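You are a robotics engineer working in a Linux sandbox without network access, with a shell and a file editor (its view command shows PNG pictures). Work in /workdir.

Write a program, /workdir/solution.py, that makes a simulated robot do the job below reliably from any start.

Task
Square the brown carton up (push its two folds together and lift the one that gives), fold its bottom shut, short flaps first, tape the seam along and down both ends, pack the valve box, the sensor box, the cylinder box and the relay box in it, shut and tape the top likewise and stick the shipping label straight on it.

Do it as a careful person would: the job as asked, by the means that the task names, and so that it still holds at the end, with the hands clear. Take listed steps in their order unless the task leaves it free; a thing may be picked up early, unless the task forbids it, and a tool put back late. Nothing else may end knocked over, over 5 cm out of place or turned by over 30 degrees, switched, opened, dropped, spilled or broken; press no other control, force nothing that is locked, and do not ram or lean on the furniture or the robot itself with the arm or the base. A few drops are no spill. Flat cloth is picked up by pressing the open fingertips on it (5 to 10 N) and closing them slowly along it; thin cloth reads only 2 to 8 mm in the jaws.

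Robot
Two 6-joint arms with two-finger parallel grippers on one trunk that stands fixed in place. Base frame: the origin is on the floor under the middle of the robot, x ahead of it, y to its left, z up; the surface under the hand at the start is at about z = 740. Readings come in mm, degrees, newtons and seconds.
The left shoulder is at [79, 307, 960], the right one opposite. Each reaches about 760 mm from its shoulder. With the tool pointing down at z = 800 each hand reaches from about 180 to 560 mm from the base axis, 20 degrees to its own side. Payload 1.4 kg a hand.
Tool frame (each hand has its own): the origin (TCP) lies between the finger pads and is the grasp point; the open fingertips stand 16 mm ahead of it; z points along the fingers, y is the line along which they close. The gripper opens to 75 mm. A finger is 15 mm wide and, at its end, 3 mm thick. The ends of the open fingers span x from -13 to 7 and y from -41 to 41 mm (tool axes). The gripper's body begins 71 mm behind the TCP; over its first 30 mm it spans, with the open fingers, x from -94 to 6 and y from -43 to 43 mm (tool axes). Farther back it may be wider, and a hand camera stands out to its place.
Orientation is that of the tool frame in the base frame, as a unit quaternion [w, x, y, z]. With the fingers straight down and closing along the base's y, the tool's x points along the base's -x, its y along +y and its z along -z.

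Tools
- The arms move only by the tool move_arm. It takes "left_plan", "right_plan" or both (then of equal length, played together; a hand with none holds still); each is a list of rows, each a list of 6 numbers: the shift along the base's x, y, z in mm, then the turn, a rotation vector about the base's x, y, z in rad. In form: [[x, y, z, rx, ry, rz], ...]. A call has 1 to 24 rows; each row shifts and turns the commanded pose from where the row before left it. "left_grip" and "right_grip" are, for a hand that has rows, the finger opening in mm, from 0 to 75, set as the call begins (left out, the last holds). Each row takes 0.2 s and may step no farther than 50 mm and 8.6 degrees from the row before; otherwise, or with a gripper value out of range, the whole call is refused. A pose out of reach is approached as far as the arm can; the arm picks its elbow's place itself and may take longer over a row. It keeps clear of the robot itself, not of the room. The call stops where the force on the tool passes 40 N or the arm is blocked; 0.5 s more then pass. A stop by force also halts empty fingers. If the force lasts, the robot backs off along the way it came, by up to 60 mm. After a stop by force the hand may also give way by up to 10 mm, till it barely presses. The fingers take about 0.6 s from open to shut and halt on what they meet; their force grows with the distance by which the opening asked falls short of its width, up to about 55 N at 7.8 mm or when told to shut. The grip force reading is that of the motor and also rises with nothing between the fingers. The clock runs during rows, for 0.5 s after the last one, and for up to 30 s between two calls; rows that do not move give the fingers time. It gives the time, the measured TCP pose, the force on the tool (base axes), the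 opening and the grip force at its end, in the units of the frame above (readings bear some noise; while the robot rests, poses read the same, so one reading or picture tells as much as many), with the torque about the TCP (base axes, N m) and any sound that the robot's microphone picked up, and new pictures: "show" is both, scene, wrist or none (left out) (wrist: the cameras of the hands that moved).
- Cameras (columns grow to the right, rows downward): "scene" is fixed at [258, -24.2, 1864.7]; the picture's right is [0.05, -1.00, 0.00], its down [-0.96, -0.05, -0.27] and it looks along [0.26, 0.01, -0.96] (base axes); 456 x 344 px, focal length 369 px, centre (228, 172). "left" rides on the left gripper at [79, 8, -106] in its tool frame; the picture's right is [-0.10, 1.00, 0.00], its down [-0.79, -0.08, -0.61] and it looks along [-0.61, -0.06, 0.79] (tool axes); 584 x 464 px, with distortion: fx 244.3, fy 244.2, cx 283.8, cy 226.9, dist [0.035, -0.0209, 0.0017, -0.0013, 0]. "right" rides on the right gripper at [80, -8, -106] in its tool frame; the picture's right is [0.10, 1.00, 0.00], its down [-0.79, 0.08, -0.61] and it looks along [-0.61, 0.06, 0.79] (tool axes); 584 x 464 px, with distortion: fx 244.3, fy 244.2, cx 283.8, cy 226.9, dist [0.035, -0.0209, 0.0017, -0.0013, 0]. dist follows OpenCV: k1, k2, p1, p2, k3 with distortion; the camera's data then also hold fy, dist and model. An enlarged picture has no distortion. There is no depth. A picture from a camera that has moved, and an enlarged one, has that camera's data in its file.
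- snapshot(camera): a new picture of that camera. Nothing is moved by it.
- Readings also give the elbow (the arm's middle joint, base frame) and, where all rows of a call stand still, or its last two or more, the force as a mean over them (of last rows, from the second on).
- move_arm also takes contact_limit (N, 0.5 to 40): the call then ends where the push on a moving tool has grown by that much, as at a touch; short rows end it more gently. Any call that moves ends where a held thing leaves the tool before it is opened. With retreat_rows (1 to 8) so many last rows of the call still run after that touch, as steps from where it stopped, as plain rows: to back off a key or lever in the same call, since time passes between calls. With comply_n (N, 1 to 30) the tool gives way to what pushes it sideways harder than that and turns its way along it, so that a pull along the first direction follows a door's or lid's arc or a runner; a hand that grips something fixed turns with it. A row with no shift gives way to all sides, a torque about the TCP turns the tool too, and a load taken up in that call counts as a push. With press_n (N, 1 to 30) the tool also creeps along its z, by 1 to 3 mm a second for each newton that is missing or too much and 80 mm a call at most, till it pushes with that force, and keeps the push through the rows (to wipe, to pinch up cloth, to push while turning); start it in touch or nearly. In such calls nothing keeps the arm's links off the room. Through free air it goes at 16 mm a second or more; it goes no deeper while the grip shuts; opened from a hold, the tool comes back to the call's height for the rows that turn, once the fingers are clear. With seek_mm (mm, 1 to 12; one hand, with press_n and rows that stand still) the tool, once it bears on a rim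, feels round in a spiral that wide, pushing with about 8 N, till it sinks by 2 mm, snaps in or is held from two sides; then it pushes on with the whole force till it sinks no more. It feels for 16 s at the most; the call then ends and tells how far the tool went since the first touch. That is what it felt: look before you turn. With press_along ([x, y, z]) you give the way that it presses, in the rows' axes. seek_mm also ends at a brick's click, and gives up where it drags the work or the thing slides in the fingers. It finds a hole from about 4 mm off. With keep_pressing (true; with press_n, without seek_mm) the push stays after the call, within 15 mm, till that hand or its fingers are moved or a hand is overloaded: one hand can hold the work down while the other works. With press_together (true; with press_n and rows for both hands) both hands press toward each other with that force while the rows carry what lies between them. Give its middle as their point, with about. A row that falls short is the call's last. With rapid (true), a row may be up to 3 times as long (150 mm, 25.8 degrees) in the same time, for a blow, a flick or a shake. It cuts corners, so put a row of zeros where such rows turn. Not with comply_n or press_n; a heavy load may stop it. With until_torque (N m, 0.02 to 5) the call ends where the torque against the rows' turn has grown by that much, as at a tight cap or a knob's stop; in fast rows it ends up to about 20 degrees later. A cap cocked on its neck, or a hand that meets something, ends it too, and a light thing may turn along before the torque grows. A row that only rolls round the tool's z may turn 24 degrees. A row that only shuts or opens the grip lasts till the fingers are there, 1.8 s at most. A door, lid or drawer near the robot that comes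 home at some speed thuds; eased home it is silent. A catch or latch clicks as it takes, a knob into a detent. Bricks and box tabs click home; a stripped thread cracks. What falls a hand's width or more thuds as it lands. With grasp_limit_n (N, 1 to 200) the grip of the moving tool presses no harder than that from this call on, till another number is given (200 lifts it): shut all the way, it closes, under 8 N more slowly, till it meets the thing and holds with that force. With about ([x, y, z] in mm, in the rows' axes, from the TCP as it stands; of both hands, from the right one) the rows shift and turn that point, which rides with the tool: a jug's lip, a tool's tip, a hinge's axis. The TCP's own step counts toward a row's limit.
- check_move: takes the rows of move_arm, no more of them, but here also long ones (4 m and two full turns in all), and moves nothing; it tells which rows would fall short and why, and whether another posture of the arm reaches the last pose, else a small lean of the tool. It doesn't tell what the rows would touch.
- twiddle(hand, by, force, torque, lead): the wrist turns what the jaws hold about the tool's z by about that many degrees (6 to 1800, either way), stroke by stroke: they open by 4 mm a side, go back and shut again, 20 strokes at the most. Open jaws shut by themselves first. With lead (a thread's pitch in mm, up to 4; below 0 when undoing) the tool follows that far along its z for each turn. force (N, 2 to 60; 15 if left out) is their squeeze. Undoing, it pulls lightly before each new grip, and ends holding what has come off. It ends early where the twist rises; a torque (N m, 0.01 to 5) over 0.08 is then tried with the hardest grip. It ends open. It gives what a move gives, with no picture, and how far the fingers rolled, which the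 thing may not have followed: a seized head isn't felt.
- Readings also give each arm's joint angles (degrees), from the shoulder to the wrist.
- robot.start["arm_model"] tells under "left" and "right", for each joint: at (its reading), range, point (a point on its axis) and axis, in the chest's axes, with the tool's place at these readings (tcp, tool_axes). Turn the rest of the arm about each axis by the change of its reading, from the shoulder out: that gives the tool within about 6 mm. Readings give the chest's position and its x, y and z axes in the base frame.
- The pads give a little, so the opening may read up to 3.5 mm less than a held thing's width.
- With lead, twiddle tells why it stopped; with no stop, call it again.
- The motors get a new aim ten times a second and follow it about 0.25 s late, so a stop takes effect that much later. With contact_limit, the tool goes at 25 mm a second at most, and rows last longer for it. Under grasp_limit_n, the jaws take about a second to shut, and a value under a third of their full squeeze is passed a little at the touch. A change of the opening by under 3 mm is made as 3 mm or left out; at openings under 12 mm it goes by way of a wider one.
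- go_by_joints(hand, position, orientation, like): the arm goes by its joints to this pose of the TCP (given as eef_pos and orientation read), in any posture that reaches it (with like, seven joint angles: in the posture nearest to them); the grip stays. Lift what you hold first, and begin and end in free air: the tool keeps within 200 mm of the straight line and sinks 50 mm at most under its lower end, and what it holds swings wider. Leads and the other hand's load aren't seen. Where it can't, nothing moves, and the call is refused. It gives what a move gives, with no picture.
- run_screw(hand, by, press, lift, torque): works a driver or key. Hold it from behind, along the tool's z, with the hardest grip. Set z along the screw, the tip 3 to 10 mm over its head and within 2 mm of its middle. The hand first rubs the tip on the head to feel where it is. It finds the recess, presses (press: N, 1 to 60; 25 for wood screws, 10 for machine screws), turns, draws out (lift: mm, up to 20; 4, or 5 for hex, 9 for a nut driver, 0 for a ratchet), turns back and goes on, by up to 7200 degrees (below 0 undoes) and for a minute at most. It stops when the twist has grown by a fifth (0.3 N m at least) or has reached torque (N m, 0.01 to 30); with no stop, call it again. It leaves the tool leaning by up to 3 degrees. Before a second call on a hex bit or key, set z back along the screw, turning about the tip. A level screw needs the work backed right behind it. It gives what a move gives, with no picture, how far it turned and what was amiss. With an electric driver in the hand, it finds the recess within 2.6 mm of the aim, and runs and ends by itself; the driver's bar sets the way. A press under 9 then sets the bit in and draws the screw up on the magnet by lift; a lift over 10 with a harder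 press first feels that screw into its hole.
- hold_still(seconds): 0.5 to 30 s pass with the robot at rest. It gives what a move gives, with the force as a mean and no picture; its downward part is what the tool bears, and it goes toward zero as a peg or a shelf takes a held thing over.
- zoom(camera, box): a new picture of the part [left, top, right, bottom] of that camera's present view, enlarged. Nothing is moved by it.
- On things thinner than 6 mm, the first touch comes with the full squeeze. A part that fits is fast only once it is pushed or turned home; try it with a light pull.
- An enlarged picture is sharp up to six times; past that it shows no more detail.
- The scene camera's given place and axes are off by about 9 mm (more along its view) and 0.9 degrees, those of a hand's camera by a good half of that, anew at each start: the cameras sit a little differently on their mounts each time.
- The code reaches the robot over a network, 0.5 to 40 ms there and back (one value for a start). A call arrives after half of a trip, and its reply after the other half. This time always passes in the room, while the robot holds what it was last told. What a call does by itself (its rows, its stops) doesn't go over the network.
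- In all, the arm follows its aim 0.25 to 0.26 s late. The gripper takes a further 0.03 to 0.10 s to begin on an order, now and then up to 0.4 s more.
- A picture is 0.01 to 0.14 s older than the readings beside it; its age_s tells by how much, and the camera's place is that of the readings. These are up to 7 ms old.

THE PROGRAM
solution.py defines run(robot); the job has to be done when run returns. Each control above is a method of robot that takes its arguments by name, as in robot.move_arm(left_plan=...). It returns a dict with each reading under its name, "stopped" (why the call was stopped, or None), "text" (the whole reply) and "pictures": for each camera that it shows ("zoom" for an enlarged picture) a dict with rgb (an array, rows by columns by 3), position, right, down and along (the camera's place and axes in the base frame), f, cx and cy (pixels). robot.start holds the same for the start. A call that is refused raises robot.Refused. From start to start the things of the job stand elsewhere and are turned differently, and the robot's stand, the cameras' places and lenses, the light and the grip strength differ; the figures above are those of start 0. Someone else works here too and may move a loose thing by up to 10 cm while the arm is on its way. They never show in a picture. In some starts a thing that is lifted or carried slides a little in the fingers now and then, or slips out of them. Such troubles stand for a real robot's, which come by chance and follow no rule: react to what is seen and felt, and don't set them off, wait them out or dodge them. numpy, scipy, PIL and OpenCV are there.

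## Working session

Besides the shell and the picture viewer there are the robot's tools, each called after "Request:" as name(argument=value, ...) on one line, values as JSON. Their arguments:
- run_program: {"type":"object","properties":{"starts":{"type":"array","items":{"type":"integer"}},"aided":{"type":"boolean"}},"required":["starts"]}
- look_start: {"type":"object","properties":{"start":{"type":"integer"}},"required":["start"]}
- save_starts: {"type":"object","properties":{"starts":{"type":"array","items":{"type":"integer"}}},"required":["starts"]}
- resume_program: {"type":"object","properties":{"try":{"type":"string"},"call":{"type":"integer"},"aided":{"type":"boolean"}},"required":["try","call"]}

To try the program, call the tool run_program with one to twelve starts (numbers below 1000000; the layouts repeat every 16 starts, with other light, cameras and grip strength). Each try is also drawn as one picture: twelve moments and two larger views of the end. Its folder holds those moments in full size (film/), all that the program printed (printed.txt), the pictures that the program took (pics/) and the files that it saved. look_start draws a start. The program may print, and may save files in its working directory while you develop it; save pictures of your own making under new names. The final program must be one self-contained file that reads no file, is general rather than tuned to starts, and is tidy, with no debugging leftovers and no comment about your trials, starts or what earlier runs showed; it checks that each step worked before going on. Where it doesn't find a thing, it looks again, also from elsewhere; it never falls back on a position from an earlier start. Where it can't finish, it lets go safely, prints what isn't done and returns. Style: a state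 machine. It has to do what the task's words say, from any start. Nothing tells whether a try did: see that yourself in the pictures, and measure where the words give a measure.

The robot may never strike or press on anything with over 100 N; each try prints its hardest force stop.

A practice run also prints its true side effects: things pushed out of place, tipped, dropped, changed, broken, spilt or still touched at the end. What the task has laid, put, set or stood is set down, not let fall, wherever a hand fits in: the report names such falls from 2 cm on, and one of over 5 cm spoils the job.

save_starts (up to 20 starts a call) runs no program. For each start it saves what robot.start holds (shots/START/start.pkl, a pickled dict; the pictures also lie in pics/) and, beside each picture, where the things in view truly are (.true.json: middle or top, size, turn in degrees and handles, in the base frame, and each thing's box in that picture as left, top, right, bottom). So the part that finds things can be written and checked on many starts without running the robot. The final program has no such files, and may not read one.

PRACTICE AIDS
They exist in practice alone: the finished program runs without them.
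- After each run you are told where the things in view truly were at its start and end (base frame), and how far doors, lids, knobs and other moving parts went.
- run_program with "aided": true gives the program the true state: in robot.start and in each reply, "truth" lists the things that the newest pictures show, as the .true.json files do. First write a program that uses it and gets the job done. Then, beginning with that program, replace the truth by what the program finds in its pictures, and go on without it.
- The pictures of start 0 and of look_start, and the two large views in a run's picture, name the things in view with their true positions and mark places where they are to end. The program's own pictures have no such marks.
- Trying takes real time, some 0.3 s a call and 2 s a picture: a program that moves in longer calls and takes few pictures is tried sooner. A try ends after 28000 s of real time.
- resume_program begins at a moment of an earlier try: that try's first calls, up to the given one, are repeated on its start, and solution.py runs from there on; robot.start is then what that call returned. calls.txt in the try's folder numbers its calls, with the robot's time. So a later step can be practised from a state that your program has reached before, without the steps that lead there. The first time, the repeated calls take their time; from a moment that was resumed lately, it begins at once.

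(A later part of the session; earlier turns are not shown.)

```bash
cd /workdir; cat xdev.py; cat dev.py; cat carton.py; cat show.sh; cat solution.py
```

```text
"""throw-away experiment support on the new motion layer, with truth"""
import sys; sys.path[:0]=['/workdir/src','/workdir']
import dev as D
from dev import log, Spy, TrueCarton, zoom_at, load_all, carton_plates, GUN_BALLS
import glob, os, pickle, time
from c_room import *
def key(r): return np.r_[r['time']*10,r['left_eef_pos'],r['right_eef_pos']]
class XArms(Arms):
    def __init__(s,robot):
        Arms.__init__(s,robot)
        if robot.start.get('time',0)>0:
            best=None
            for f in sorted(glob.glob('/workdir/runs/*/aims.pkl'),key=os.path.getmtime)[::-1][:40]:
                for k,a in load_all(f):
                    d=np.abs(np.array(k)-key(robot.start)).sum()
                    if best is None or d<best[0]: best=(d,a,f)
            if best and best[0]<8: log('resumed',best[0],best[2]); s.sent=best[1]
            else: log('NOT RESUMED')
        s.out=open('aims.pkl','wb')
    def play(s,*a,**k):
        try: Arms.play(s,*a,**k)
        finally: pickle.dump((key(s.reply),dict(s.sent)),s.out); s.out.flush()
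ROLLER=vec(141,-50,0)
def hold(a,x=-62): return frame(vec(x,-17,-4),vec(np.sin(a),0,-np.cos(a)),x=vec(1,0,0))
def gun_pose(p,d,th): return frame(p,cross(UP,d),x=-toward(d,UP,th))@pose(-ROLLER)
class X:
    def __init__(s,robot):
        s.robot=Spy(robot); s.A=XArms(s.robot); s.cam=s.robot.snapshot(camera='scene')['pictures']['scene']
        s.C=TrueCarton(s.robot).say(); s.M=Mover(s.A,s.blocks); s.H=hold(rad(15)); s.err=ZERO; s.frame()
    def blocks(s):
        B=[('table',pose((700,0,TABLE-100)),vec(500,1500,100)),('chest',pose((0,0,680)),vec(155,450,200))]
        for n,t in s.robot.truth.items():
            if n.endswith(' box') or n=='label feeder': B.append((n,pose(t['centre'],rz(rad(t['yaw']))),vec(*t['size'])/2))
        for (w,e),(m,a,b,n) in carton_plates(s.C.shear,s.C.flaps).items():
            B.append((f'carton {w} {e}',s.C.T@frame(m,n,x=a),vec(norm(a),norm(b),1.75)))
        return B
    def frame(s):
        C=s.C; s.d=level(C.T[:3,0]); s.n=cross(UP,s.d); s.c=C.T[:3,3].copy(); s.o=s.c+52.5*UP; s.B=np.array([s.d,s.n,UP]); return s.d,s.n
    def P(s,*p): return s.o+vec(*p)@s.B
    def shot(s,p=(0,0,0),size=450): zoom_at(s.robot,s.cam,s.P(*p),size)
    def state(s,tag=''):
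        A=s.A; log(f'[{s.robot.n}] {tag} t={A.reply["time"]}',*[f"{h[0].upper()} tip{s.B@(A.tip(h)-s.o)} e{s.B@(A.tip(h)-apply(A.aim(h),TIP))} F{s.B@A.exerted(h)} g{A.opening(h)}" for h in SIDE])
    def gun_held(s):
        s.M.held['right']=np.column_stack([apply(inv(s.H),GUN_BALLS[:,:3]),GUN_BALLS[:,3]]); s.A.weight['right']=(4.2,apply(inv(s.H),vec(15,0,0))); s.at=apply(inv(s.H),ROLLER)
    def G(s,p,th,F=(0,0,0)): return Push(gun_pose(s.P(*p)-s.err,s.d,th)@s.H,vec(*F)@s.B,s.at)
    def true_roller(s):
        t=s.robot.truth['red tape gun']; c=vec(*t['centre']); Gn=s.A.now('right')@inv(s.H)
        if not t.get('handles'): return apply(Gn,ROLLER)+c-Gn[:3,3]
        u=unit(vec(*t['handles'][0])-c); z=unit(Gn[:3,2]-u*(u@Gn[:3,2])); x=rot(-z*np.arctan2(-17,-94))@u
        return c+141*x-50*cross(z,x)
    def measure(s): s.err=s.true_roller()-apply(s.A.now('right'),s.at); log('   err',s.B@s.err)
    def gun(s,tag=''):
        s.C.update(); q=s.B@(apply(s.A.now('right'),s.at)+s.err-s.o)
        log(f'[{s.robot.n}] {tag} goal',s.B@(apply(s.A.aim('right'),s.at)+s.err-s.o),'read',q,'true',s.B@(s.true_roller()-s.o),'F',s.B@s.A.exerted('right',s.at),'carton',(s.B@(s.C.T[:3,3]-s.c)).round(0))
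        return q
    def thing(s,n): t=s.robot.truth.get(n,{}); log('    ',n,*[t.get(k) for k in ('centre','yaw','tilt','foot_top_z')])
CAM=frame(vec(80,-8,-106),vec(-.61,.06,.79),x=vec(.1,1,0))
def look(x,h,P,dirs,dist=200,size=None):
    def mk(v,a):
        v=unit(v); return {h:[frame(P-dist*v,v,x=vec(np.cos(a),np.sin(a),.01))@pose(R=rx(-.42))@inv(CAM)]}
    o=x.M.best([(5*k,v,a) for k,v in enumerate(dirs) for a in np.arange(0,6.28,.3)],mk,opening=75,beside=OTHER[h],need=10)
    if o is None: return log('no look')
    x.M.travel({h:mk(*o)[h][0]},{h:75}); p=x.robot.snapshot(camera=h)['pictures'][h]
    if size: zoom_at(x.robot,p,P,size,h)
def gun_blocks(G): return [('gun roll',G@pose(vec(37,9.5,0)),vec(50,50,29)),('gun head',G@pose(vec(120,-35,0)),vec(35,28,29)),('gun handle',G@pose(vec(-85,-17,-9)),vec(68,14,20))]
def carry(x,goal,yaw,turn,F=7):
    A,M,C=x.A,x.M,x.C; C.say(); d,n=x.frame(); C0=C.T.copy(); y0=heading(d); r0=np.round(np.arctan2(C0[2,1],C0[2,2])/(np.pi/2))*np.pi/2
    def at(t,up,k=1):
        r=r0+t*turn; low=78*abs(np.sin(r))+max(52.5*np.cos(r),-126*np.cos(r))
        return pose(vec(*(C0[:2,3]+t*(goal-C0[:2,3])),TABLE+up+low),rz(y0+t*(rad(yaw)-y0))@rx(r0+k*t*turn))@inv(C0)
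    def way(k): return [at(t,15,k) for t in np.linspace(0,1,7)]+[at(1,-4,k)]
    P={}; G={'left':50,'right':0}
    for h in SIDE:
        e=-SIDE[h]*d
        def mk(a,u,s,k):
            T=frame(x.c-113.5*e,toward(e,toward(-n,-UP,u),a),x=s*e); T=T@pose(-vec(7 if s>0 else -13,0,16))
            return {h:[shifted(T,-22*e),T]+[W@T for W in way(k)]+[way(k)[-1]@shifted(T,-22*e)]}
        opts=[(0,a,u,-1,1) for a in (20,28) for u in range(0,91,15)]+[(abs(a-50)*.2+(1-k)*30,a,u,1,k) for a in (45,55,65,72) for u in range(0,61,10) for k in (1,.8,.6)]
        o=M.choose('carry',opts,mk,opening=G[h],ignore=('carton',),plenty=25); P[h]=mk(*o)[h]; log(h,o,M.slack(mk(*o),Room(M.blocks(),ignore=('carton',)),G[h]))
    M.travel({h:P[h][0] for h in P},G); x.state()
    W=[np.eye(4)]*2+way(1)
    def go(*ks): A.move({h:[Push(P[h][k],-SIDE[h]*F*W[k][:3,:3]@d) for k in ks] for h in P},mm=25,degrees=7.6); x.state(ks); C.say()
    go(1); go(2,3,4,5,6,7,8); go(9)
    A.move({h:[P[h][9],P[h][10]] for h in P}); C.say()
import numpy as np, pickle, time, os
from PIL import Image
from mot import *
np.set_printoptions(precision=1,suppress=True,linewidth=200)
_log=open('log.txt','a',buffering=1)
def log(*a): print(*a,file=_log)
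class Spy:
    """wraps robot: counts calls, logs stops and sounds"""
    def __init__(s,robot):
        s.r=robot; s.start=robot.start; s.Refused=robot.Refused; s.n=0; s.truth={}
        s.take(robot.start)
    def take(s,r):
        if r.get('truth'): s.last=r
        for t in r.get('truth',[]) or []: s.truth[t['name']]=t
    def __getattr__(s,name):
        f=getattr(s.r,name)
        def g(**k):
            r=f(**k); s.n+=1; s.take(r)
            std=('taken','time','left_','right_','chest','left joints allow','right joints allow','stops so far')
            ex=[l for l in r['text'].split('\n') if not l.startswith(std) and 'times; it has' not in l and l.strip()]
            if ex: log(f'   [{s.n}] {name}:',' | '.join(ex))
            return r
        return g
def project(pic,P):
    d=np.asarray(P,float)-pic['position']
    z=d@pic['along']
    return np.stack([pic['cx']+pic['f']*(d@pic['right'])/z, pic['cy']+pic['f']*(d@pic['down'])/z],-1)
def zoom_at(robot,cam,P,size,camera='scene'):
    u,v=project(cam,P); H,W=cam['rgb'].shape[:2]
    w=min(W,size*cam['f']/((np.asarray(P)-cam['position'])@cam['along'])); h=w*H/W
    u=np.clip(u,w/2,W-w/2); v=np.clip(v,h/2,H-h/2)
    return robot.zoom(camera=camera,box=[int(round(x)) for x in (u-w/2,v-h/2,u+w/2,v+h/2)])['pictures']['zoom']
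def state(A,tag=''):
    log(f'[{A.robot.n}] {tag} t={A.reply["time"]}',*[f"{h[0].upper()} p{A.now[h][:3,3]} e{A.now[h][:3,3]-A.aim[h][:3,3]} F{A.force[h]} g{A.gap[h]}" for h in SIDE])
def carton_state(robot):
    T=robot.truth; c=T.get('brown carton',{})
    s=f"   carton {c.get('centre')} yaw {c.get('yaw')} tilt {c.get('tilt')} |"
    for n,t in sorted(T.items()):
        if 'now' in t and abs(t['now'])>1.5 and 'back wall' not in n: s+=' '+''.join(w[0] for w in n.split()[2:])+f"={t['now']:.0f}"
    log(s)
def joints(A,h):
    J=jacobian(h,A.q[h]); tau=J.T@np.r_[A.force[h],A.torque[h]]
    log('      ',h,'dq',np.degrees(A.q[h]-ik(h,A.aim[h])[0]).round(2).tolist(),'tau',tau.round(2).tolist())
K=vec(80,80,80,10,10,10)
def loaded(h,T,F,at=vec(0,0,16)):
    q=ik(h,T)[0]; W=np.r_[F,np.cross(T[:3,:3]@at/1000,F)]
    return fk(h,q+jacobian(h,q).T@W/K)
def tip(p,z,**k):
    return tool(p-16*unit(z),z,**k)
def tipnow(A,h): return apply(A.now[h],vec(0,0,16))
import glob
class DevArms(Arms):
    """remembers the commanded poses per call so that a resumed run knows them"""
    def __init__(s,robot):
        s.hist={}
        Arms.__init__(s,robot)
        key=s.key(robot.start)
        if robot.start.get('time',0)>0:
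            best=None
            for f in sorted(glob.glob('/workdir/runs/*/aims.pkl'),key=os.path.getmtime)[::-1][:40]:
                for k,a in load_all(f):
                    d=np.abs(np.array(k)-key).sum()
                    if best is None or d<best[0]: best=(d,a,f)
                if best and best[0]<0.01: break
            if best and best[0]<8: log('resumed',best[0],best[2]); s.aim=best[1]
        s.out=open('aims.pkl','wb')
    def key(s,r): return np.r_[r['time']*10,r['left_eef_pos'],r['right_eef_pos']]
    def play(s,paths,*a,**k):
        for h,p in paths.items():
            for T in p:
                q,m=ik(h,T)
                if m<-0.02 and m<ik(h,s.aim[h])[1]-.02: raise ValueError(f'{h} cannot reach {T[:3,3]} z {T[:3,2]} q {np.degrees(q)}')
        ok=Arms.play(s,paths,*a,**k); s.dump(); return ok
    def dump(s):
        pickle.dump((s.key(s.reply),dict(s.aim)),s.out); s.out.flush()
    def wait(s,t):
        s.read(s.robot.hold_still(seconds=t)); s.dump()
def load_all(f):
    out=[]
    with open(f,'rb') as h:
        while True:
            try: out.append(pickle.load(h))
            except Exception: return out
FRICTION=vec(.6,.9,.9,.12,.1,.1)
def torques(h,q,loads):
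    """joint torques with which the tool exerts forces F at base points P"""
    p=fk(h,q)[:3,3]; W=np.zeros(6)
    for F,P in loads: W+=np.r_[F,np.cross((P-p)/1000,F)]
    return jacobian(h,q).T@W
def pushing(h,T,*loads):
    q=ik(h,T)[0]
    return fk(h,q+torques(h,q,loads)/K)
def exerted(A,h,P,*known):
    q=A.q[h]; tau=K*(ik(h,A.aim[h])[0]-q)-torques(h,q,known)
    M=np.array([torques(h,q,[(e,P)]) for e in np.eye(3)]).T
    return np.linalg.lstsq(M/FRICTION[:,None],tau/FRICTION,rcond=None)[0]
ROLLER=vec(141,-50,0)
def gun_pose(p,d,th):
    x=-(np.cos(th)*d+np.sin(th)*UP)
    return tool(p,np.cross(UP,d),x=x)@pose(-ROLLER)
def hold(a,x=-62): return tool(vec(x,-17,-4),vec(np.sin(a),0,-np.cos(a)),x=vec(1,0,0))
from plan import *
from scipy.optimize import least_squares
class TrueCarton:
    def __init__(s,robot): s.robot=robot; s.T=None; s.shear=np.radians(2); s.flaps={}; s.fresh=set()
    def key(s,n):
        w=n.split()[2:]
        return ('front',0) if not w else (w[0],{'wall':0,'top':1,'bottom':-1}[w[1]])
    def update(s,reply=None):
        reply=reply or s.robot.last
        ts=[t for t in reply['truth'] if t['name'].startswith('brown carton')]
        pts=[]; s.fresh=set(); ang=None; shear=None
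        for t in ts:
            if 'inside' in t['name']: pts.append((None,vec(*t['top']))); continue
            k=s.key(t['name']); pts.append((k,vec(*t['centre']))); s.fresh.add(k)
            if k[1]: s.flaps[k]=np.radians(t['now'])
            elif k[0]!='front': shear=np.radians(180-t['now'] if k[0]=='back' else t['now'])
        def fit(sh):
            P=carton_plates(sh,s.flaps)
            M=np.array([P[k][0] if k else P['front',0][0]+vec(0,76.7,-45) for k,_ in pts]); W=np.array([p for _,p in pts])
            R=Rotation.align_vectors(W-W.mean(0),M-M.mean(0))[0].as_matrix(); T=pose(W.mean(0)-R@M.mean(0),R)
            return np.sqrt(((apply(T,M)-W)**2).sum(1).mean()),sh,T
        if len(pts)<3: log('   few truth',len(pts)); return s
        s.err,s.shear,s.T=fit(shear) if shear is not None else min((fit(a) for a in np.radians(np.arange(2,179))),key=lambda r:r[0]+.01*abs(r[1]-s.shear))
        if hasattr(s,'room'): true_room(s.room,s.robot,s)
        return s
    def plate(s,*k):
        m,a,b,n=carton_plates(s.shear,s.flaps)[k]; R=s.T[:3,:3]
        return apply(s.T,m),R@a,R@b,R@n
    def say(s,tag=''):
        s.update(); R=s.T[:3,:3]
        f=' '.join(f"{k[0][0]}{'t' if k[1]>0 else 'b'}{'=' if k in s.fresh else '~'}{np.degrees(a):.0f}" for k,a in sorted(s.flaps.items(),key=lambda x:(x[0][1],x[0][0])) if abs(a)>.03)
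        log(f"[{s.robot.n}] {tag} carton {s.T[:3,3].round(0)} yaw {np.degrees(np.arctan2(R[1,0],R[0,0])):.0f} cant {np.degrees(np.arcsin(R[2,0])):.0f} roll {np.degrees(np.arctan2(R[2,1],R[2,2])):.0f} shear {np.degrees(s.shear):.0f} {f}"+(f' err {s.err:.1f}' if s.err>2 else ''))
        return s

def true_room(room,robot,C=None):
    for n,t in robot.truth.items():
        if n.endswith(' box') or n=='label feeder':
            room.put(n,pose(t['centre'],rz(rad(t['yaw']))),vec(*t['size'])/2)
    if C: room.put_carton(C.T,C.shear,C.flaps)
def setup(robot):
    robot=Spy(robot); A=DevArms(robot); cam=robot.snapshot(camera='scene')['pictures']['scene']
    C=TrueCarton(robot).say(); room=Room(); true_room(room,robot,C); M=Mover(A,room)
    C.room=room
    return robot,A,cam,C,room,M
GUN_BALLS=np.array([[37,9.5,0,58],[141,-50,14,14],[141,-50,-14,14],[129,-23,14,12],[129,-23,-14,12],[105,-25,0,25]]+[[x,-17,0,19] for x in (-140,-115,-90)],float)
class GunTest:
    def __init__(s,robot):
        s.robot,s.A,s.cam,s.C,s.room,s.M=setup(robot); s.H=hold(rad(15)); s.frame(); s.err=vec(0,0,0)
    def frame(s):
        C=s.C; s.d=unit(C.T[:3,0]*vec(1,1,0)); s.n=np.cross(UP,s.d); s.o=C.T[:3,3]+52.5*UP; s.B=np.array([s.d,s.n,UP])
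    def held(s): s.room.held['right']=np.column_stack([apply(inv(s.H),GUN_BALLS[:,:3]),GUN_BALLS[:,3]])
    def P(s,*p): return s.o+vec(*p)@s.B
    def cmd(s,p,th,F=(0,0,0)):
        p=s.P(*p)-s.err; Gp=gun_pose(p,s.d,rad(th))
        return pushing('right',Gp@s.H,(3.6*UP,apply(Gp,vec(15,0,0))),(vec(*F)@s.B,p))
    def rep(s,tag):
        A=s.A; Gn=A.now['right']@inv(s.H); p=apply(Gn,ROLLER); F=exerted(A,'right',p,(3.6*UP,apply(Gn,vec(15,0,0)))); t=s.robot.truth['red tape gun']
        s.C.say(tag)
        log('     roller',s.B@(p+s.err-s.o),'F',s.B@F,'th',np.degrees(np.arcsin(-Gn[2,0])).round(1),'gunerr',s.B@(vec(*t['centre'])-Gn[:3,3]),'Ltip',s.B@(tipnow(A,'left')-s.o),'LF',s.B@exerted(A,'left',tipnow(A,'left')))
        new=set(s.robot.truth)-getattr(s,'names',set(s.robot.truth)); s.names=set(s.robot.truth)
        for k in new: log('NEW',s.robot.truth[k])
    def shot(s,p=(0,0,0),size=420): zoom_at(s.robot,s.cam,s.P(*p),size)
    def left(s,p,t,F=(0,0,0)):
        return loaded('left',tip(s.P(*p),-np.sin(rad(t))*s.d-np.cos(rad(t))*UP,x=s.d),vec(*F)@s.B)
def true_roller(g):
    t=g.robot.truth['red tape gun']; c=vec(*t['centre']); Gn=g.A.now['right']@inv(g.H)
    if not t.get('handles'): return apply(Gn,ROLLER)+c-Gn[:3,3]
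    u=unit(vec(*t['handles'][0])-c); z=unit(Gn[:3,2]-u*(u@Gn[:3,2])); x=rot(z,-np.arctan2(-17,-94))@u
    return c+141*x-50*np.cross(z,x)
def g_now(g):
    Gn=g.A.now['right']@inv(g.H); p=apply(Gn,ROLLER)
    return g.B@(p+g.err-g.o),g.B@exerted(g.A,'right',p,(3.6*UP,apply(Gn,vec(15,0,0))))
def g_go(g,p,th,F,tag=''):
    g.A.move({'right':g.cmd(p,th,F)},mm=8,deg=3); q,f=g_now(g); g.C.update()
    log(f'[{g.robot.n}]{tag} to',vec(*p),round(th),vec(*F),'read',q,'F',f,'true',g.B@(true_roller(g)-g.o),'carton',(g.B@(g.C.T[:3,3]+52.5*UP-g.o)).round(0),[round(np.degrees(g.C.flaps[w,-1])) for w in ('front','back')])
    return q,f
from mot import *

HALF_L, HALF_W, BOARD = 110.0, 75.0, 3.5
HINGE = {"left": 47.0, "right": 47.0, "front": 50.7, "back": 50.7}
FLAP = 76.0


def carton_plates(shear=np.pi / 2, flaps=None):
    """Middle, half edges and outward normal of each panel; x runs to the left wall, y to the back wall, z to the top."""
    c, s = np.cos(shear), np.sin(shear)
    walls = {"front": (vec(HALF_W * c, -HALF_W * s, 0), vec(0, -1, 0), HALF_L),
             "back": (vec(-HALF_W * c, HALF_W * s, 0), vec(0, 1, 0), HALF_L),
             "left": (vec(HALF_L, 0, 0), vec(s, c, 0), HALF_W),
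             "right": (vec(-HALF_L, 0, 0), vec(-s, -c, 0), HALF_W)}
    plates = {}
    for name, (mid, out, half) in walls.items():
        mid, along = mid + out * BOARD / 2, np.cross(UP, out)
        plates[name, 0] = (mid, half * along, HINGE[name] * UP, out)
        for end in (1, -1):
            a = (flaps or {}).get((name, end), 0.0)
            reach = FLAP / 2 * (np.cos(a) * end * UP - np.sin(a) * out)
            plates[name, end] = (mid + end * HINGE[name] * UP + reach, (half - 3) * along, reach, np.cos(a) * out + np.sin(a) * end * UP)
    return plates
#!/bin/bash
# show.sh [cols] [scale] [pattern] : log + montage of last run
d=$(ls -d runs/* | sort -t/ -k2 -n | tail -1); echo $d; cat $d/log.txt; rm -f v/a.png
python3 mont.py v/a.png ${1:-4} ${2:-1} $(ls $d/pics/*${3-zoom}.png | grep -v /000_ | tail -${4:-16})
import sys; sys.path.insert(0,'/workdir')
from xdev import *
def run(robot):
    x=X(robot); A,M,C=x.A,x.M,x.C; x.gun_held(); d,n=x.frame()
    x.measure(); A.goal['right']=Push(A.now('right'),-5*UP,x.at)
    M.travel({'left':frame(vec(420,330,980),vec(.6,-.6,-.6),x=-UP)},{'left':0})
    def go(*w,**k): A.move({'right':[x.G((s,0,z),th,(fs,0,fz)) for s,z,th,fs,fz in w]},**{'mm':12,'degrees':4,**k}); return x.gun()
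    go((-14,12.5,85,0,-7),(-5,12.5,36,0,-7)); x.measure()
    go((0,12.5,36,0,-7))
    go((0,22,36,0,0),(25,22,36,0,0)); go((25,12.5,36,0,-7)); go((35,12.5,36,0,-7)); x.shot((30,0,0),300)
    go((35,22,36,0,0),(75,22,36,0,0)); go((75,12.5,36,0,-7)); go((95,12.5,36,0,-7)); x.shot((30,0,0),300)
    def L(s,k,az,lean,xd): return {'left':[fingertips(x.P(s,k,h),toward(-UP,-rz(rad(az))@d,lean),x=(-n,UP,d,-d)[xd]+.01) for h in (30,0)]}
    pre,T=L(80,-58,-50,55,1)['left']; M.travel({'left':pre})
    A.move({'left':[T,Push(T,-16*UP+3*d)]},mm=15); x.state('hold')
    go((116,8.5,36,0,-6))
    go((122,0,36,-1.5,-5)); go((126,-12,36,-3,-3.5)); go((126,-30,36,-5,-1.5)); go((126,-50,36,-5,0)); go((126,-78,36,-5,0)); x.shot((110,0,0),300)
    for th in (50,56,62,68,75):
        go((126+max(0,th-49)*.45,-78,th,-4,0))
        if 'snap' in A.heard: break
    A.move({'right':[x.G((135,0,-78),th),x.G((175,0,-60),th)],'left':[T,pre]}); x.gun()
    M.travel({'left':frame(vec(420,330,980),vec(.6,-.6,-.6),x=-UP)})
    G=pose(vec(469,-496,769),rz(np.radians(10))); T=G@x.H
    T=pose(T[:3,3]-vec(0,30,4),rz(np.radians(14))@T[:3,:3])
    if ik('right',T)[1]<0: T=pose(T[:3,3],rz(np.radians(-28))@T[:3,:3])
    M.travel({'right':shifted(T,50*UP)})
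    A.move({'right':[T,Push(T,-5*UP,A.weight['right'][1])]},mm=12)
    A.weight['right']=(0,ZERO); del M.held['right']; A.move({'right':[T,T,T]},grip={'right':60})
    A.move({'right':shifted(T,80*UP)}); x.thing('red tape gun'); t=x.robot.truth['red tape gun']
    B=x.blocks; M.blocks=lambda: B()+gun_blocks(pose(t['centre'],rz(rad(t['yaw']))))+[('card',pose((900,-300,740)),vec(190,300,350))]
    M.travel({'left':fingertips(x.P(190,0,0),-d-1.2*UP,x=-UP)},{'left':75}); x.robot.snapshot(camera='left'); x.shot(); C.say()
    carry(x,vec(445,-130),115,np.pi/2)
    carry(x,vec(430,-190),100,np.pi/2); x.shot()
```

View /workdir/v/all.png

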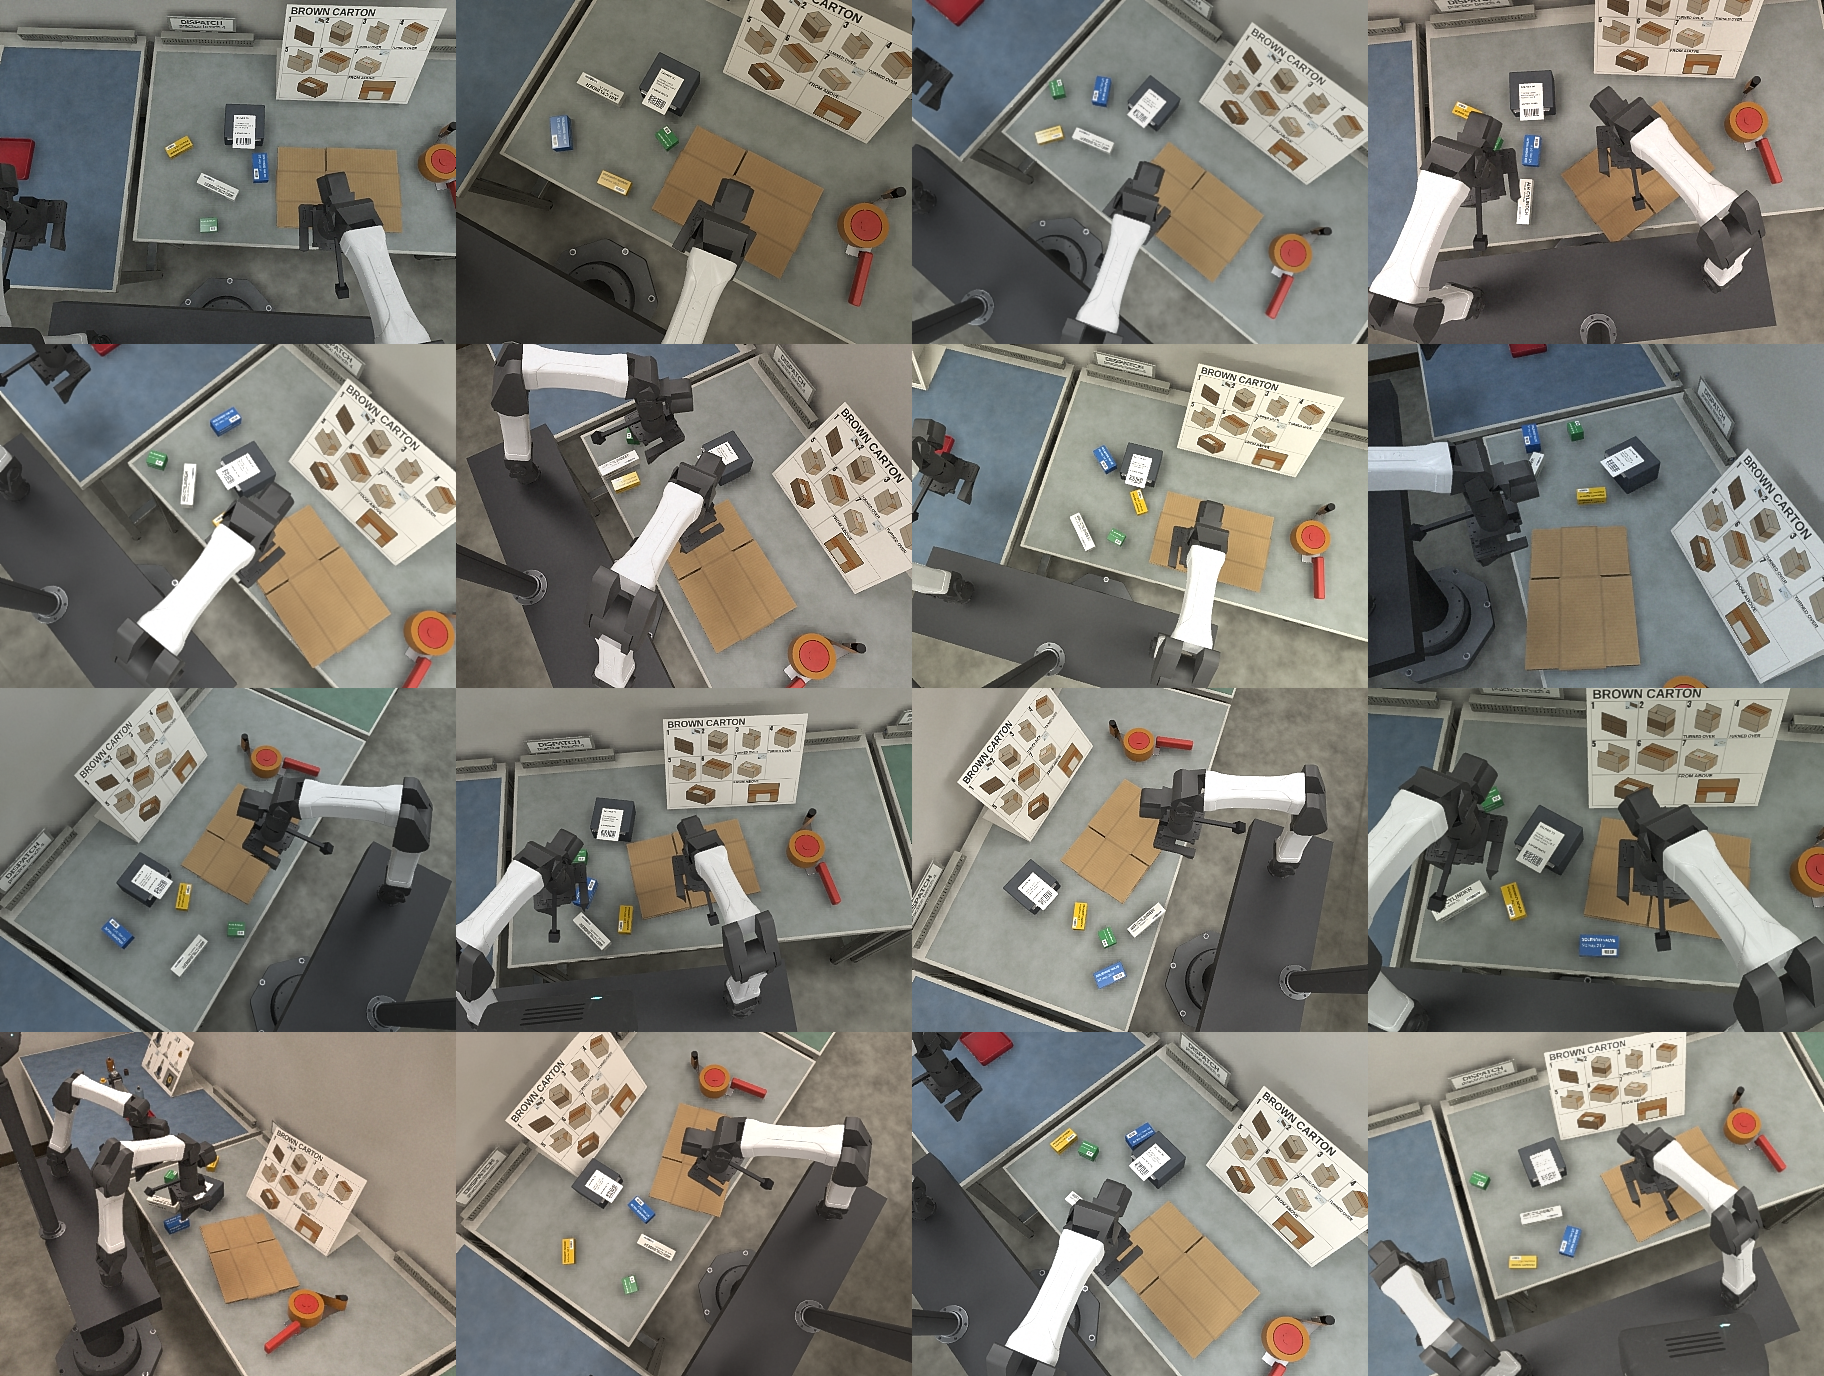

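```bash
cd /workdir; tail -5 runs/048_start5/calls.txt; ls runs/048_start5 runs/048_start5/pics | head -60; cat runs/048_start5/printed.txt | tail -20; python3 - <<'E'
import json,glob
f=sorted(glob.glob('shots/5/pics/*.true.json'))
print(f)
for t in json.load(open(f[-1])): print(t) if isinstance(t,dict) else print(t)
E
```

```text
192 267.3 s move_arm
193 271.6 s move_arm
194 272.3 s move_arm
195 273.4 s move_arm
196 273.5 s zoom
runs/048_start5:
aims.pkl
calls.txt
film
film.png
log.txt
pics
printed.txt
solution.py

runs/048_start5/pics:
192_scene.json
192_scene.png
199_zoom.json
199_zoom.png
204_zoom.json
204_zoom.png
214_zoom.json
214_zoom.png
231_left.json
231_left.png
232_zoom.json
232_zoom.png
245_zoom.json
245_zoom.png
['shots/5/pics/000_left.true.json', 'shots/5/pics/000_right.true.json', 'shots/5/pics/000_scene.true.json']
time_s
things
```

```bash
cd /workdir; for n in 010 027 030 031 034; do echo "=== $n"; cat runs/${n}_start5/solution.py; done
```

```text
=== 010
import sys; sys.path.insert(0,'/workdir')
from dev import *
def run(robot):
    robot=Spy(robot); A=Arms(robot); cam=robot.start['pictures']['scene']
    def see(tag=''):
        zoom_at(robot,cam,vec(420,-160,800),600); state(A,tag); carton_state(robot)
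    L=lambda p: tip(p,vec(0.3,-.5,-1),y=vec(0,1,0))
    R=lambda p: tip(p,vec(0.2,.3,-1),y=vec(0,1,0))
    A.swing({'left':L(vec(420,20,830)),'right':R(vec(420,-385,830))},grip={'left':0,'right':0})
    A.move({'left':L(vec(420,20,760)),'right':R(vec(420,-385,760))})
    A.move({'left':L(vec(420,20,732)),'right':R(vec(420,-385,732))},mm=5); state(A)
    zl=tipnow(A,'left')[2]; zr=tipnow(A,'right')[2]; log(zl,zr)
    pl=vec(420,20,zl-4); pr=vec(420,-385,zr+4)
    A.move({'left':L(pl),'right':R(pr)},mm=5); state(A)
    for k in range(3):
        A.move({'right':shifted(A.aim['right'],vec(0,8,pr[2]-tipnow(A,'right')[2]))},mm=5); log(tipnow(A,'right'))
    for k in range(3):
        A.move({'right':shifted(A.aim['right'],vec(0,6,0))},mm=5); log(tipnow(A,'right'),A.force['right'])
    pl=tipnow(A,'left'); pr=tipnow(A,'right')

    A.move({'left':loaded('left',L(pl),vec(0,-20,-5)),'right':loaded('right',R(pr+vec(0,0,18)),vec(0,20,0))},mm=12,deg=4); carton_state(robot)
    H=vec(420,pr[1]+153,zr+3)
    def RR(a,r=152):
        a=np.radians(a); return tip(H+r*vec(0,-np.cos(a),np.sin(a)),rx(a*.6)@vec(0.2,.3,-1),y=vec(0,1,1))
    for a,f in ((10,12),(15,8),(25,5),(40,4),(60,3),(80,2),(90,2)):
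        d=unit(vec(0,np.cos(np.radians(a*.6)),-np.sin(np.radians(a*.6))))
        A.move({'left':loaded('left',L(pl),vec(0,-f,-4)),'right':loaded('right',RR(a),f*d)},mm=10,deg=3)
        state(A,a); carton_state(robot)
    see()
    for a in (90,100,110,120,135):
        A.move({'right':[RR(b,150) for b in np.linspace(min(90,a),a,4)]},mm=10); state(A,a); carton_state(robot)
        A.move({'right':shifted(RR(a-45,150),vec(0,-15,0))},mm=10); carton_state(robot)
        A.read(robot.hold_still(seconds=3)); carton_state(robot)
    see()
=== 027
import sys; sys.path.insert(0,'/workdir')
from dev import *
def run(robot):
    robot=Spy(robot); A=DevArms(robot); cam=robot.snapshot(camera='scene')['pictures']['scene']
    C=TrueCarton(robot).say()
    def shot(): zoom_at(robot,cam,vec(420,-80,880),520)
    pl,pr=tipnow(A,'left'),tipnow(A,'right'); log(pl,pr,A.now['right'][:3,2])
    L=lambda p,t: tip(p,vec(.3,-np.sin(np.radians(t)),-np.cos(np.radians(t))),y=vec(0,1,0))
    R=lambda p,t: tip(p,vec(.3,np.sin(np.radians(t)),-np.cos(np.radians(t))),y=vec(0,1,0))
    hinge=vec(pr[0],pr[1],743); r=pr[2]-743
    def go(d,tl,dy=0):
        a=np.radians(d)
        A.move({'left':L(pl+vec(0,-dy,0),tl),'right':R(hinge+r*vec(0,-np.cos(a),np.sin(a))+vec(0,6-dy,0),50)},mm=10,deg=4); C.say(f'{d}')
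    go(90,50,20)
    for d in (100,110,120,128): go(d,55,30)
    shot()
    go(105,55,30); go(75,55,30); A.wait(2); C.say('free')
    A.move({'left':shifted(A.aim['left'],vec(0,20,20)),'right':shifted(A.aim['right'],vec(0,-50,60))})
    A.move({'left':shifted(A.aim['left'],vec(-60,40,150))}); C.say(); shot()
=== 030
import sys; sys.path.insert(0,'/workdir')
from dev import *
def run(robot):
    robot,A,cam,C,room,M=setup(robot)
    def shot(): zoom_at(robot,cam,vec(410,-80,900),480)
    m,a,b,n=C.plate('back',-1); e=-unit(b); l=C.T[:3,0]
    def grip(skew,dn):
        R=rot(l,rad(dn)); z=np.cos(rad(skew))*e-np.sin(rad(skew))*l
        T=tool(m+b+16*e+10*l,R@z,x=R@(l+e))
        return {'left':[shifted(T,-50*R@e),T]}
    M.travel('right',tool(vec(380,-420,1000),vec(.5,0,-1),x=vec(-1,0,0)))
    o=M.best([(dn+abs(sk-45)*.2,sk,dn) for sk in (35,45,55,62) for dn in (0,5,10,15)],grip,gap=40,touch=('carton back -1',)); log(M.note)
    pre,T=grip(*o)['left']
    M.travel('left',pre,40); A.settle({'left':pre},1)
    A.move({'left':shifted(A.aim['left'],T[:3,3]-pre[:3,3])},mm=15); C.say('in'); state(A)
    A.grip('left',0); C.say('pinched'); assert A.gap['left']>1.5
    C0=C.T; rel=inv(C.T)@grip(o[0],0)['left'][1]
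    goal=vec(410,-80); yaw0=np.arctan2(C0[1,0],C0[0,0])
    def at(t,up):
        r=np.pi/2*(1+t)
        p=vec(*(C0[:2,3]+t*(goal-C0[:2,3])),740+up+76*np.sin(r)-127*np.cos(r))
        return pose(p,rz(yaw0+t*(rad(120)-yaw0))@rx(r))@rel
    A.move({'left':[at(t,12) for t in np.linspace(0.2,1,9)]},mm=20,deg=5); C.say('up'); state(A)
    A.move({'left':at(1,-5)},mm=8); C.say('down'); state(A)
    A.grip('left',30); C.say('open')
    A.move({'left':shifted(A.aim['left']@pose(vec(0,0,-40)),vec(0,0,40))},mm=15); C.say('free'); shot()
    # short flaps
    c=C.T[:3,3].copy(); d=unit(C.T[:3,0]*vec(1,1,0)); n=np.cross(UP,d); top=c[2]+47
    def L(s,h,t=45): return tip(vec(*c[:2],top+h)+s*d,-np.sin(rad(t))*d-np.cos(rad(t))*UP,x=d)
    def R(s,h,t=45): return tip(vec(*c[:2],top+h)-s*d,np.sin(rad(t))*d-np.cos(rad(t))*UP-.5*n,x=n)
    M.travel('left',L(145,55),0); M.travel('right',R(145,55),0); A.settle({'left':L(145,55),'right':R(145,55)},1); C.say('ready')
    for f in (0,15,30,45,60,75,90,105,120):
        f=rad(f)
        s,h=112-55*np.sin(f)+5*np.cos(f),55*np.cos(f)+5*np.sin(f)
        g={'left':[L(s,h,50-f*4)],'right':[R(s,h,45-f*8)]}
        A.move(g,mm=8); C.say(f'{np.degrees(f):.0f} slack {M.slack(g,ignore=("carton left","carton right")):.0f}')
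    shot(); state(A)
    A.move({'left':[L(70,60),L(150,110)],'right':[R(70,60),R(150,110)]},mm=12); A.wait(2); C.say('released'); shot()
=== 031
import sys; sys.path.insert(0,'/workdir')
from dev import *
def run(robot):
    robot,A,cam,C,room,M=setup(robot)
    def shot(): zoom_at(robot,cam,vec(420,-90,900),480)
    c=C.T[:3,3].copy(); d=unit(C.T[:3,0]*vec(1,1,0)); n=np.cross(UP,d); top=c[2]+47
    def L(s,h,t=45): return tip(vec(*c[:2],top+h)+s*d,-np.sin(rad(t))*d-np.cos(rad(t))*UP,x=d)
    def R(s,h,t=45): return tip(vec(*c[:2],top+h)-s*d,np.sin(rad(t))*d-np.cos(rad(t))*UP-.5*n,x=n)
    def go(f,F,r=50,t=None):
        f=rad(f); s,h=112-r*np.sin(f)+5*np.cos(f),r*np.cos(f)+5*np.sin(f)
        TL,TR=L(s,h,t or 50-f*8),R(s,h,t or 45-f*8)
        g={'left':[loaded('left',TL,-F*(np.cos(f)*d+np.sin(f)*UP))],'right':[loaded('right',TR,-F*(-np.cos(f)*d+np.sin(f)*UP))]}
        A.move(g,mm=8); C.say(f'{np.degrees(f):.0f} slack {M.slack({"left":[TL],"right":[TR]},ignore=("carton left","carton right")):.0f}')
        log('    F',exerted(A,'left',tipnow(A,'left')),exerted(A,'right',tipnow(A,'right')))
    go(90,4); go(60,0); go(30,0); go(5,0); A.wait(2); C.say('released after 90'); shot()
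    go(60,2); go(90,4); go(105,5); go(120,5); go(130,5); shot()
    go(90,0); go(60,0); go(30,0); A.wait(2); C.say('released after 130'); shot()
    A.wait(10); C.say()
=== 034
import sys; sys.path.insert(0,'/workdir')
from dev import *
def run(robot):
    robot,A,cam,C,room,M=setup(robot)
    def shot(): zoom_at(robot,cam,vec(420,-90,900),480)
    for e in (1,):
        c=C.T[:3,3].copy(); d=unit(C.T[:3,0]*vec(1,1,0)); n=np.cross(UP,d); top=c[2]+47
        def W(s,h,t,o): return tip(vec(*c[:2],top+h)+e*s*d+o*n,-UP-t*n,x=n)
        o=(0,32)
        M.travel('right',W(100,35,*o),66); A.settle({'right':W(100,35,*o)},1)
        A.move({'right':shifted(A.aim['right'],-72*UP)},mm=12); C.say('down'); state(A)
        A.move({'right':shifted(A.aim['right'],e*8*d)},mm=6,grip={'right':4}); C.say('4'); state(A)
        G=pose(vec(440,-90,868),rz(rad(122))@rx(np.pi))@inv(C.T)@A.now['right']
        A.move({'right':G},mm=8,deg=3); C.say('dragged')
        A.move({'right':shifted(A.aim['right'],-e*6*d+75*UP)},mm=12,grip={'right':40}); C.say('free'); state(A); shot()
    c=C.T[:3,3].copy(); d=unit(C.T[:3,0]*vec(1,1,0)); n=np.cross(UP,d); top=c[2]+50.7
    def P(side,f,s,r=50):
        f=rad(f); return vec(*c[:2],top+r*np.cos(f)+5*np.sin(f))+side*n*(77-r*np.sin(f)+5*np.cos(f))+s*d
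    L=lambda f: tip(P(-1,f,5),-UP-.9*d+.35*n,x=d)
    R=lambda f: tip(P(1,f,5),-UP+.3*d-.8*n,x=rz(rad(110))@d)
    def go(f,F):
        g={'left':[L(f)],'right':[R(f)]}; a=rad(f)
        sl=M.slack(g,touch=('carton',))
        A.move({'left':loaded('left',L(f),-F*(-np.cos(a)*n+np.sin(a)*UP)),'right':loaded('right',R(f),-F*(np.cos(a)*n+np.sin(a)*UP))},mm=8); C.say(f'{f} slack {sl:.0f}')
        log('    F',exerted(A,'left',tipnow(A,'left')),exerted(A,'right',tipnow(A,'right')))
    M.travel('right',R(-30),0); M.travel('left',L(-30));  A.settle({'left':L(-30),'right':R(-30)},1); C.say('ready')
    for f,F in ((-5,0),(10,2),(25,4),(45,5),(65,5),(80,6),(90,7)): go(f,F)
    shot()
    for f,F in ((60,0),(30,0)): go(f,F)
    shot()
    for f,F in ((70,4),(90,7),(100,9),(110,10)): go(f,F)
    shot()
    for f,F in ((80,0),(50,0),(30,0)): go(f,F)
    shot()
```

```bash
cd /workdir; for n in 035 039 040 043; do echo "=== $n"; cat runs/${n}_start5/solution.py; done; python3 - <<'E'
import json,glob
for t in json.load(open('shots/6/pics/000_scene.true.json'))['things']: 
    if 'flap' not in t['name']: print(t)
E
```

```text
=== 035
import sys; sys.path.insert(0,'/workdir')
from dev import *
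def run(robot):
    robot,A,cam,C,room,M=setup(robot)
    def shot(): zoom_at(robot,cam,vec(420,-90,900),480)
    d=C.T[:3,0]; T=shifted(A.aim['right'],-6*d+75*UP); T=pose(T[:3,3],rot(d,-.2)@T[:3,:3])
    A.move({'right':T},mm=12,grip={'right':40}); C.say('free'); state(A); shot()
    c=C.T[:3,3].copy(); d=unit(C.T[:3,0]*vec(1,1,0)); n=np.cross(UP,d); top=c[2]+50.7
    def P(side,f,s,r=50):
        f=rad(f); return vec(*c[:2],top+r*np.cos(f)+5*np.sin(f))+side*n*(77-r*np.sin(f)+5*np.cos(f))+s*d
    L=lambda f: tip(P(-1,f,5),-UP-.9*d+.35*n,x=d)
    R=lambda f: tip(P(1,f,5),-UP+.3*d-.8*n,x=rz(rad(110))@d)
    def go(f,F):
        g={'left':[L(f)],'right':[R(f)]}; a=rad(f)
        sl=M.slack(g,touch=('carton',))
        A.move({'left':loaded('left',L(f),-F*(-np.cos(a)*n+np.sin(a)*UP)),'right':loaded('right',R(f),-F*(np.cos(a)*n+np.sin(a)*UP))},mm=8); C.say(f'{f} slack {sl:.0f}')
        log('    F',exerted(A,'left',tipnow(A,'left')),exerted(A,'right',tipnow(A,'right')))
    M.travel('right',R(-30),0); M.travel('left',L(-30));  A.settle({'left':L(-30),'right':R(-30)},1); C.say('ready')
    for f,F in ((-5,0),(10,2),(25,4),(45,5),(65,5),(80,6),(90,7)): go(f,F)
    shot()
    for f,F in ((60,0),(30,0)): go(f,F)
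    shot()
    for f,F in ((70,4),(90,7),(100,9),(110,10)): go(f,F)
    shot()
    for f,F in ((80,0),(50,0),(30,0)): go(f,F)
    shot()
=== 039
import sys; sys.path.insert(0,'/workdir')
from dev import *
def run(robot):
    robot,A,cam,C,room,M=setup(robot)
    def shot(): zoom_at(robot,cam,vec(420,-90,900),480)
    c=C.T[:3,3].copy(); d=unit(C.T[:3,0]*vec(1,1,0)); n=np.cross(UP,d); top=866+50.7
    def P(side,f,s,r=62):
        return vec(*c[:2],top+r*np.cos(f)+5*np.sin(f))+side*n*(77-r*np.sin(f)+5*np.cos(f))+s*d
    L=lambda f: tip(P(-1,f,0)+9*UP,-UP-1.3*d+.2*n,x=d)
    R=lambda f: tip(P(1,f,4),-UP+.3*d-.8*n,x=rz(rad(110))@d)
    def go(f,F):
        a=b=rad(f)
        A.move({'left':loaded('left',L(a),-F*(-np.cos(a)*n+np.sin(a)*UP)),'right':loaded('right',R(b),-F*(np.cos(b)*n+np.sin(b)*UP))},mm=8); C.say(f'{f} {F}')
        B=np.array([d,n,UP]); o=vec(*c[:2],top)
        log('    F',B@exerted(A,'left',tipnow(A,'left')),B@exerted(A,'right',tipnow(A,'right')),'tips',B@(tipnow(A,'left')-o),B@(tipnow(A,'right')-o))
    A.move({'left':L(-.15),'right':R(-.15)})
    for f,F in ((0,0),(15,7),(30,8),(45,8),(60,8),(75,8),(90,8)): go(f,F)
    shot()
    for f,F in ((60,0),(30,0)): go(f,F)
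    shot()
    for f,F in ((70,4),(90,8),(100,12),(110,14)): go(f,F)
    shot()
    for f,F in ((80,0),(50,0),(30,0)): go(f,F)
    shot()
=== 040
import sys; sys.path.insert(0,'/workdir')
from dev import *
def run(robot):
    g=GunTest(robot); A,M,C=g.A,g.M,g.C
    A.move({'left':shifted(A.aim['left'],30*UP+40*g.d),'right':shifted(A.aim['right'],20*UP+30*g.n)})
    G=pose(vec(469,-496,769),rz(np.radians(10))); T=G@g.H
    T=pose(T[:3,3]-vec(0,0,4),rz(np.radians(14))@T[:3,:3])
    if ik('right',T)[1]<0: T=pose(T[:3,3],rz(np.radians(-28))@T[:3,:3])
    M.travel('right',shifted(T,vec(0,0,90)),70)
    A.move({'right':T},mm=20); A.grip('right',0); state(A)
    A.move({'right':shifted(T,vec(0,0,120))},mm=25); g.held()
    M.travel('left',g.left((60,0,70),45),56); A.settle({'left':g.left((60,0,70),45)},1)
    A.move({'left':g.left((60,0,35),45,(0,0,-5))},mm=10); C.say('touch')
    A.move({'left':g.left((60,0,2),45,(0,0,-16))},mm=10,grip={'left':30}); C.say('held')
    M.travel('right',g.cmd((-165,0,-30),50)); g.rep('near'); g.shot()
    g.robot.snapshot(camera='left'); g.robot.snapshot(camera='right')
=== 043
import sys; sys.path.insert(0,'/workdir')
from dev import *
def run(robot):
    g=GunTest(robot); A,M,C=g.A,g.M,g.C; g.held()
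    go=lambda *a: g_go(g,*a)
    go((-155,0,-55),95,(0,0,0))
    g.err=true_roller(g)-apply(A.now['right']@inv(g.H),ROLLER); log(g.B@g.err)
    q,f=go((-140,0,-55),95,(0,0,0))
    q,f=go((-126,0,-55),95,(4,f[1],f[2])); g.shot((-110,0,0),300)
    for z in (-45,-35,-25,-15,-5):
        q,f=go((q[0],0,z),95,(4,f[1],f[2]))
    w=q[0]
    for a in (30,60,90):
        a=rad(a); q,f=go((w+13*(1-np.cos(a)),0,13*np.sin(a)),90,(4*np.cos(a)+2*np.sin(a),0,-4*np.sin(a)+2*np.cos(a)))
    for s in (-95,-75,-55):
        q,f=go((s,0,q[2]),85,(f[0],f[1],-5))
    g.shot((-70,0,0),300); g.robot.snapshot(camera='right')
    for s in (-35,-15):
        log(M.slack({'right':[gun_pose(g.P(s,0,12),g.d,rad(85))@g.H]},gap=22,ignore=('carton',)))
        q,f=go((s,0,q[2]),85,(f[0],f[1],-5))
    A.move({'left':g.left((70,0,10),45)},mm=8); C.say('left off')
    A.move({'left':g.left((120,0,60),45)},mm=20); C.say('left off'); g.shot((0,0,0),400)
{'name': 'brown carton', 'centre': [420.0, -305.0, 742.0], 'size': [220.0, 101.0, 4.0], 'yaw': -90.0, 'tilt': 0, 'foot_top_z': [740.0, 743.0]}
{'name': 'valve box', 'centre': [594.0, 38.0, 758.0], 'size': [85.0, 45.0, 36.0], 'yaw': -134.0, 'tilt': 0, 'foot_top_z': [740.0, 776.0], 'box': [181, 101, 205, 130]}
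{'name': 'brown carton inside', 'top': [375.0, -305.0, 818.0], 'size': [208.0, 138.0], 'yaw': -90.0}
{'name': 'sensor box', 'centre': [478.0, -114.0, 754.0], 'size': [80.0, 36.0, 28.0], 'yaw': 33.0, 'tilt': 0, 'foot_top_z': [740.0, 768.0], 'box': [218, 145, 236, 172]}
{'name': 'cylinder box', 'centre': [332.0, 37.0, 756.0], 'size': [125.0, 34.0, 32.0], 'yaw': -138.0, 'tilt': 0, 'foot_top_z': [740.0, 772.0], 'box': [158, 169, 184, 208]}
{'name': 'relay box', 'centre': [344.0, -75.0, 757.0], 'size': [50.0, 40.0, 34.0], 'yaw': -103.0, 'tilt': 0, 'foot_top_z': [740.0, 774.0], 'box': [195, 184, 214, 203]}
{'name': 'shipping label', 'centre': [565.0, -90.0, 815.0], 'size': [64.0, 104.0, 0.0], 'yaw': -90.0, 'tilt': 0, 'foot_top_z': [814.0, 816.0], 'box': [213, 110, 240, 144]}
{'name': 'brown carton left wall', 'centre': [420.0, -270.0, 748.0], 'moves': 'turns', 'axis': [-1.0, 0.0, 0.0], 'pivot': [420.0, -345.0, 749.0], 'now': 2.0, 'shut_open': [90.0, 0.0], 'box': [242, 168, 283, 199]}
{'name': 'brown carton back wall', 'centre': [420.0, -455.0, 751.0], 'moves': 'turns', 'axis': [-1.0, 0.0, 0.0], 'pivot': [420.0, -565.0, 749.0], 'now': 178.0, 'shut_open': [90.0, 0.0], 'box': [309, 183, 359, 226]}
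{'name': 'red scrap tray', 'centre': [470.0, 650.0, 752.0], 'size': [150.0, 130.0, 25.0], 'yaw': -90.0, 'tilt': 0, 'foot_top_z': [740.0, 765.0], 'box': [23, 91, 43, 110]}
```

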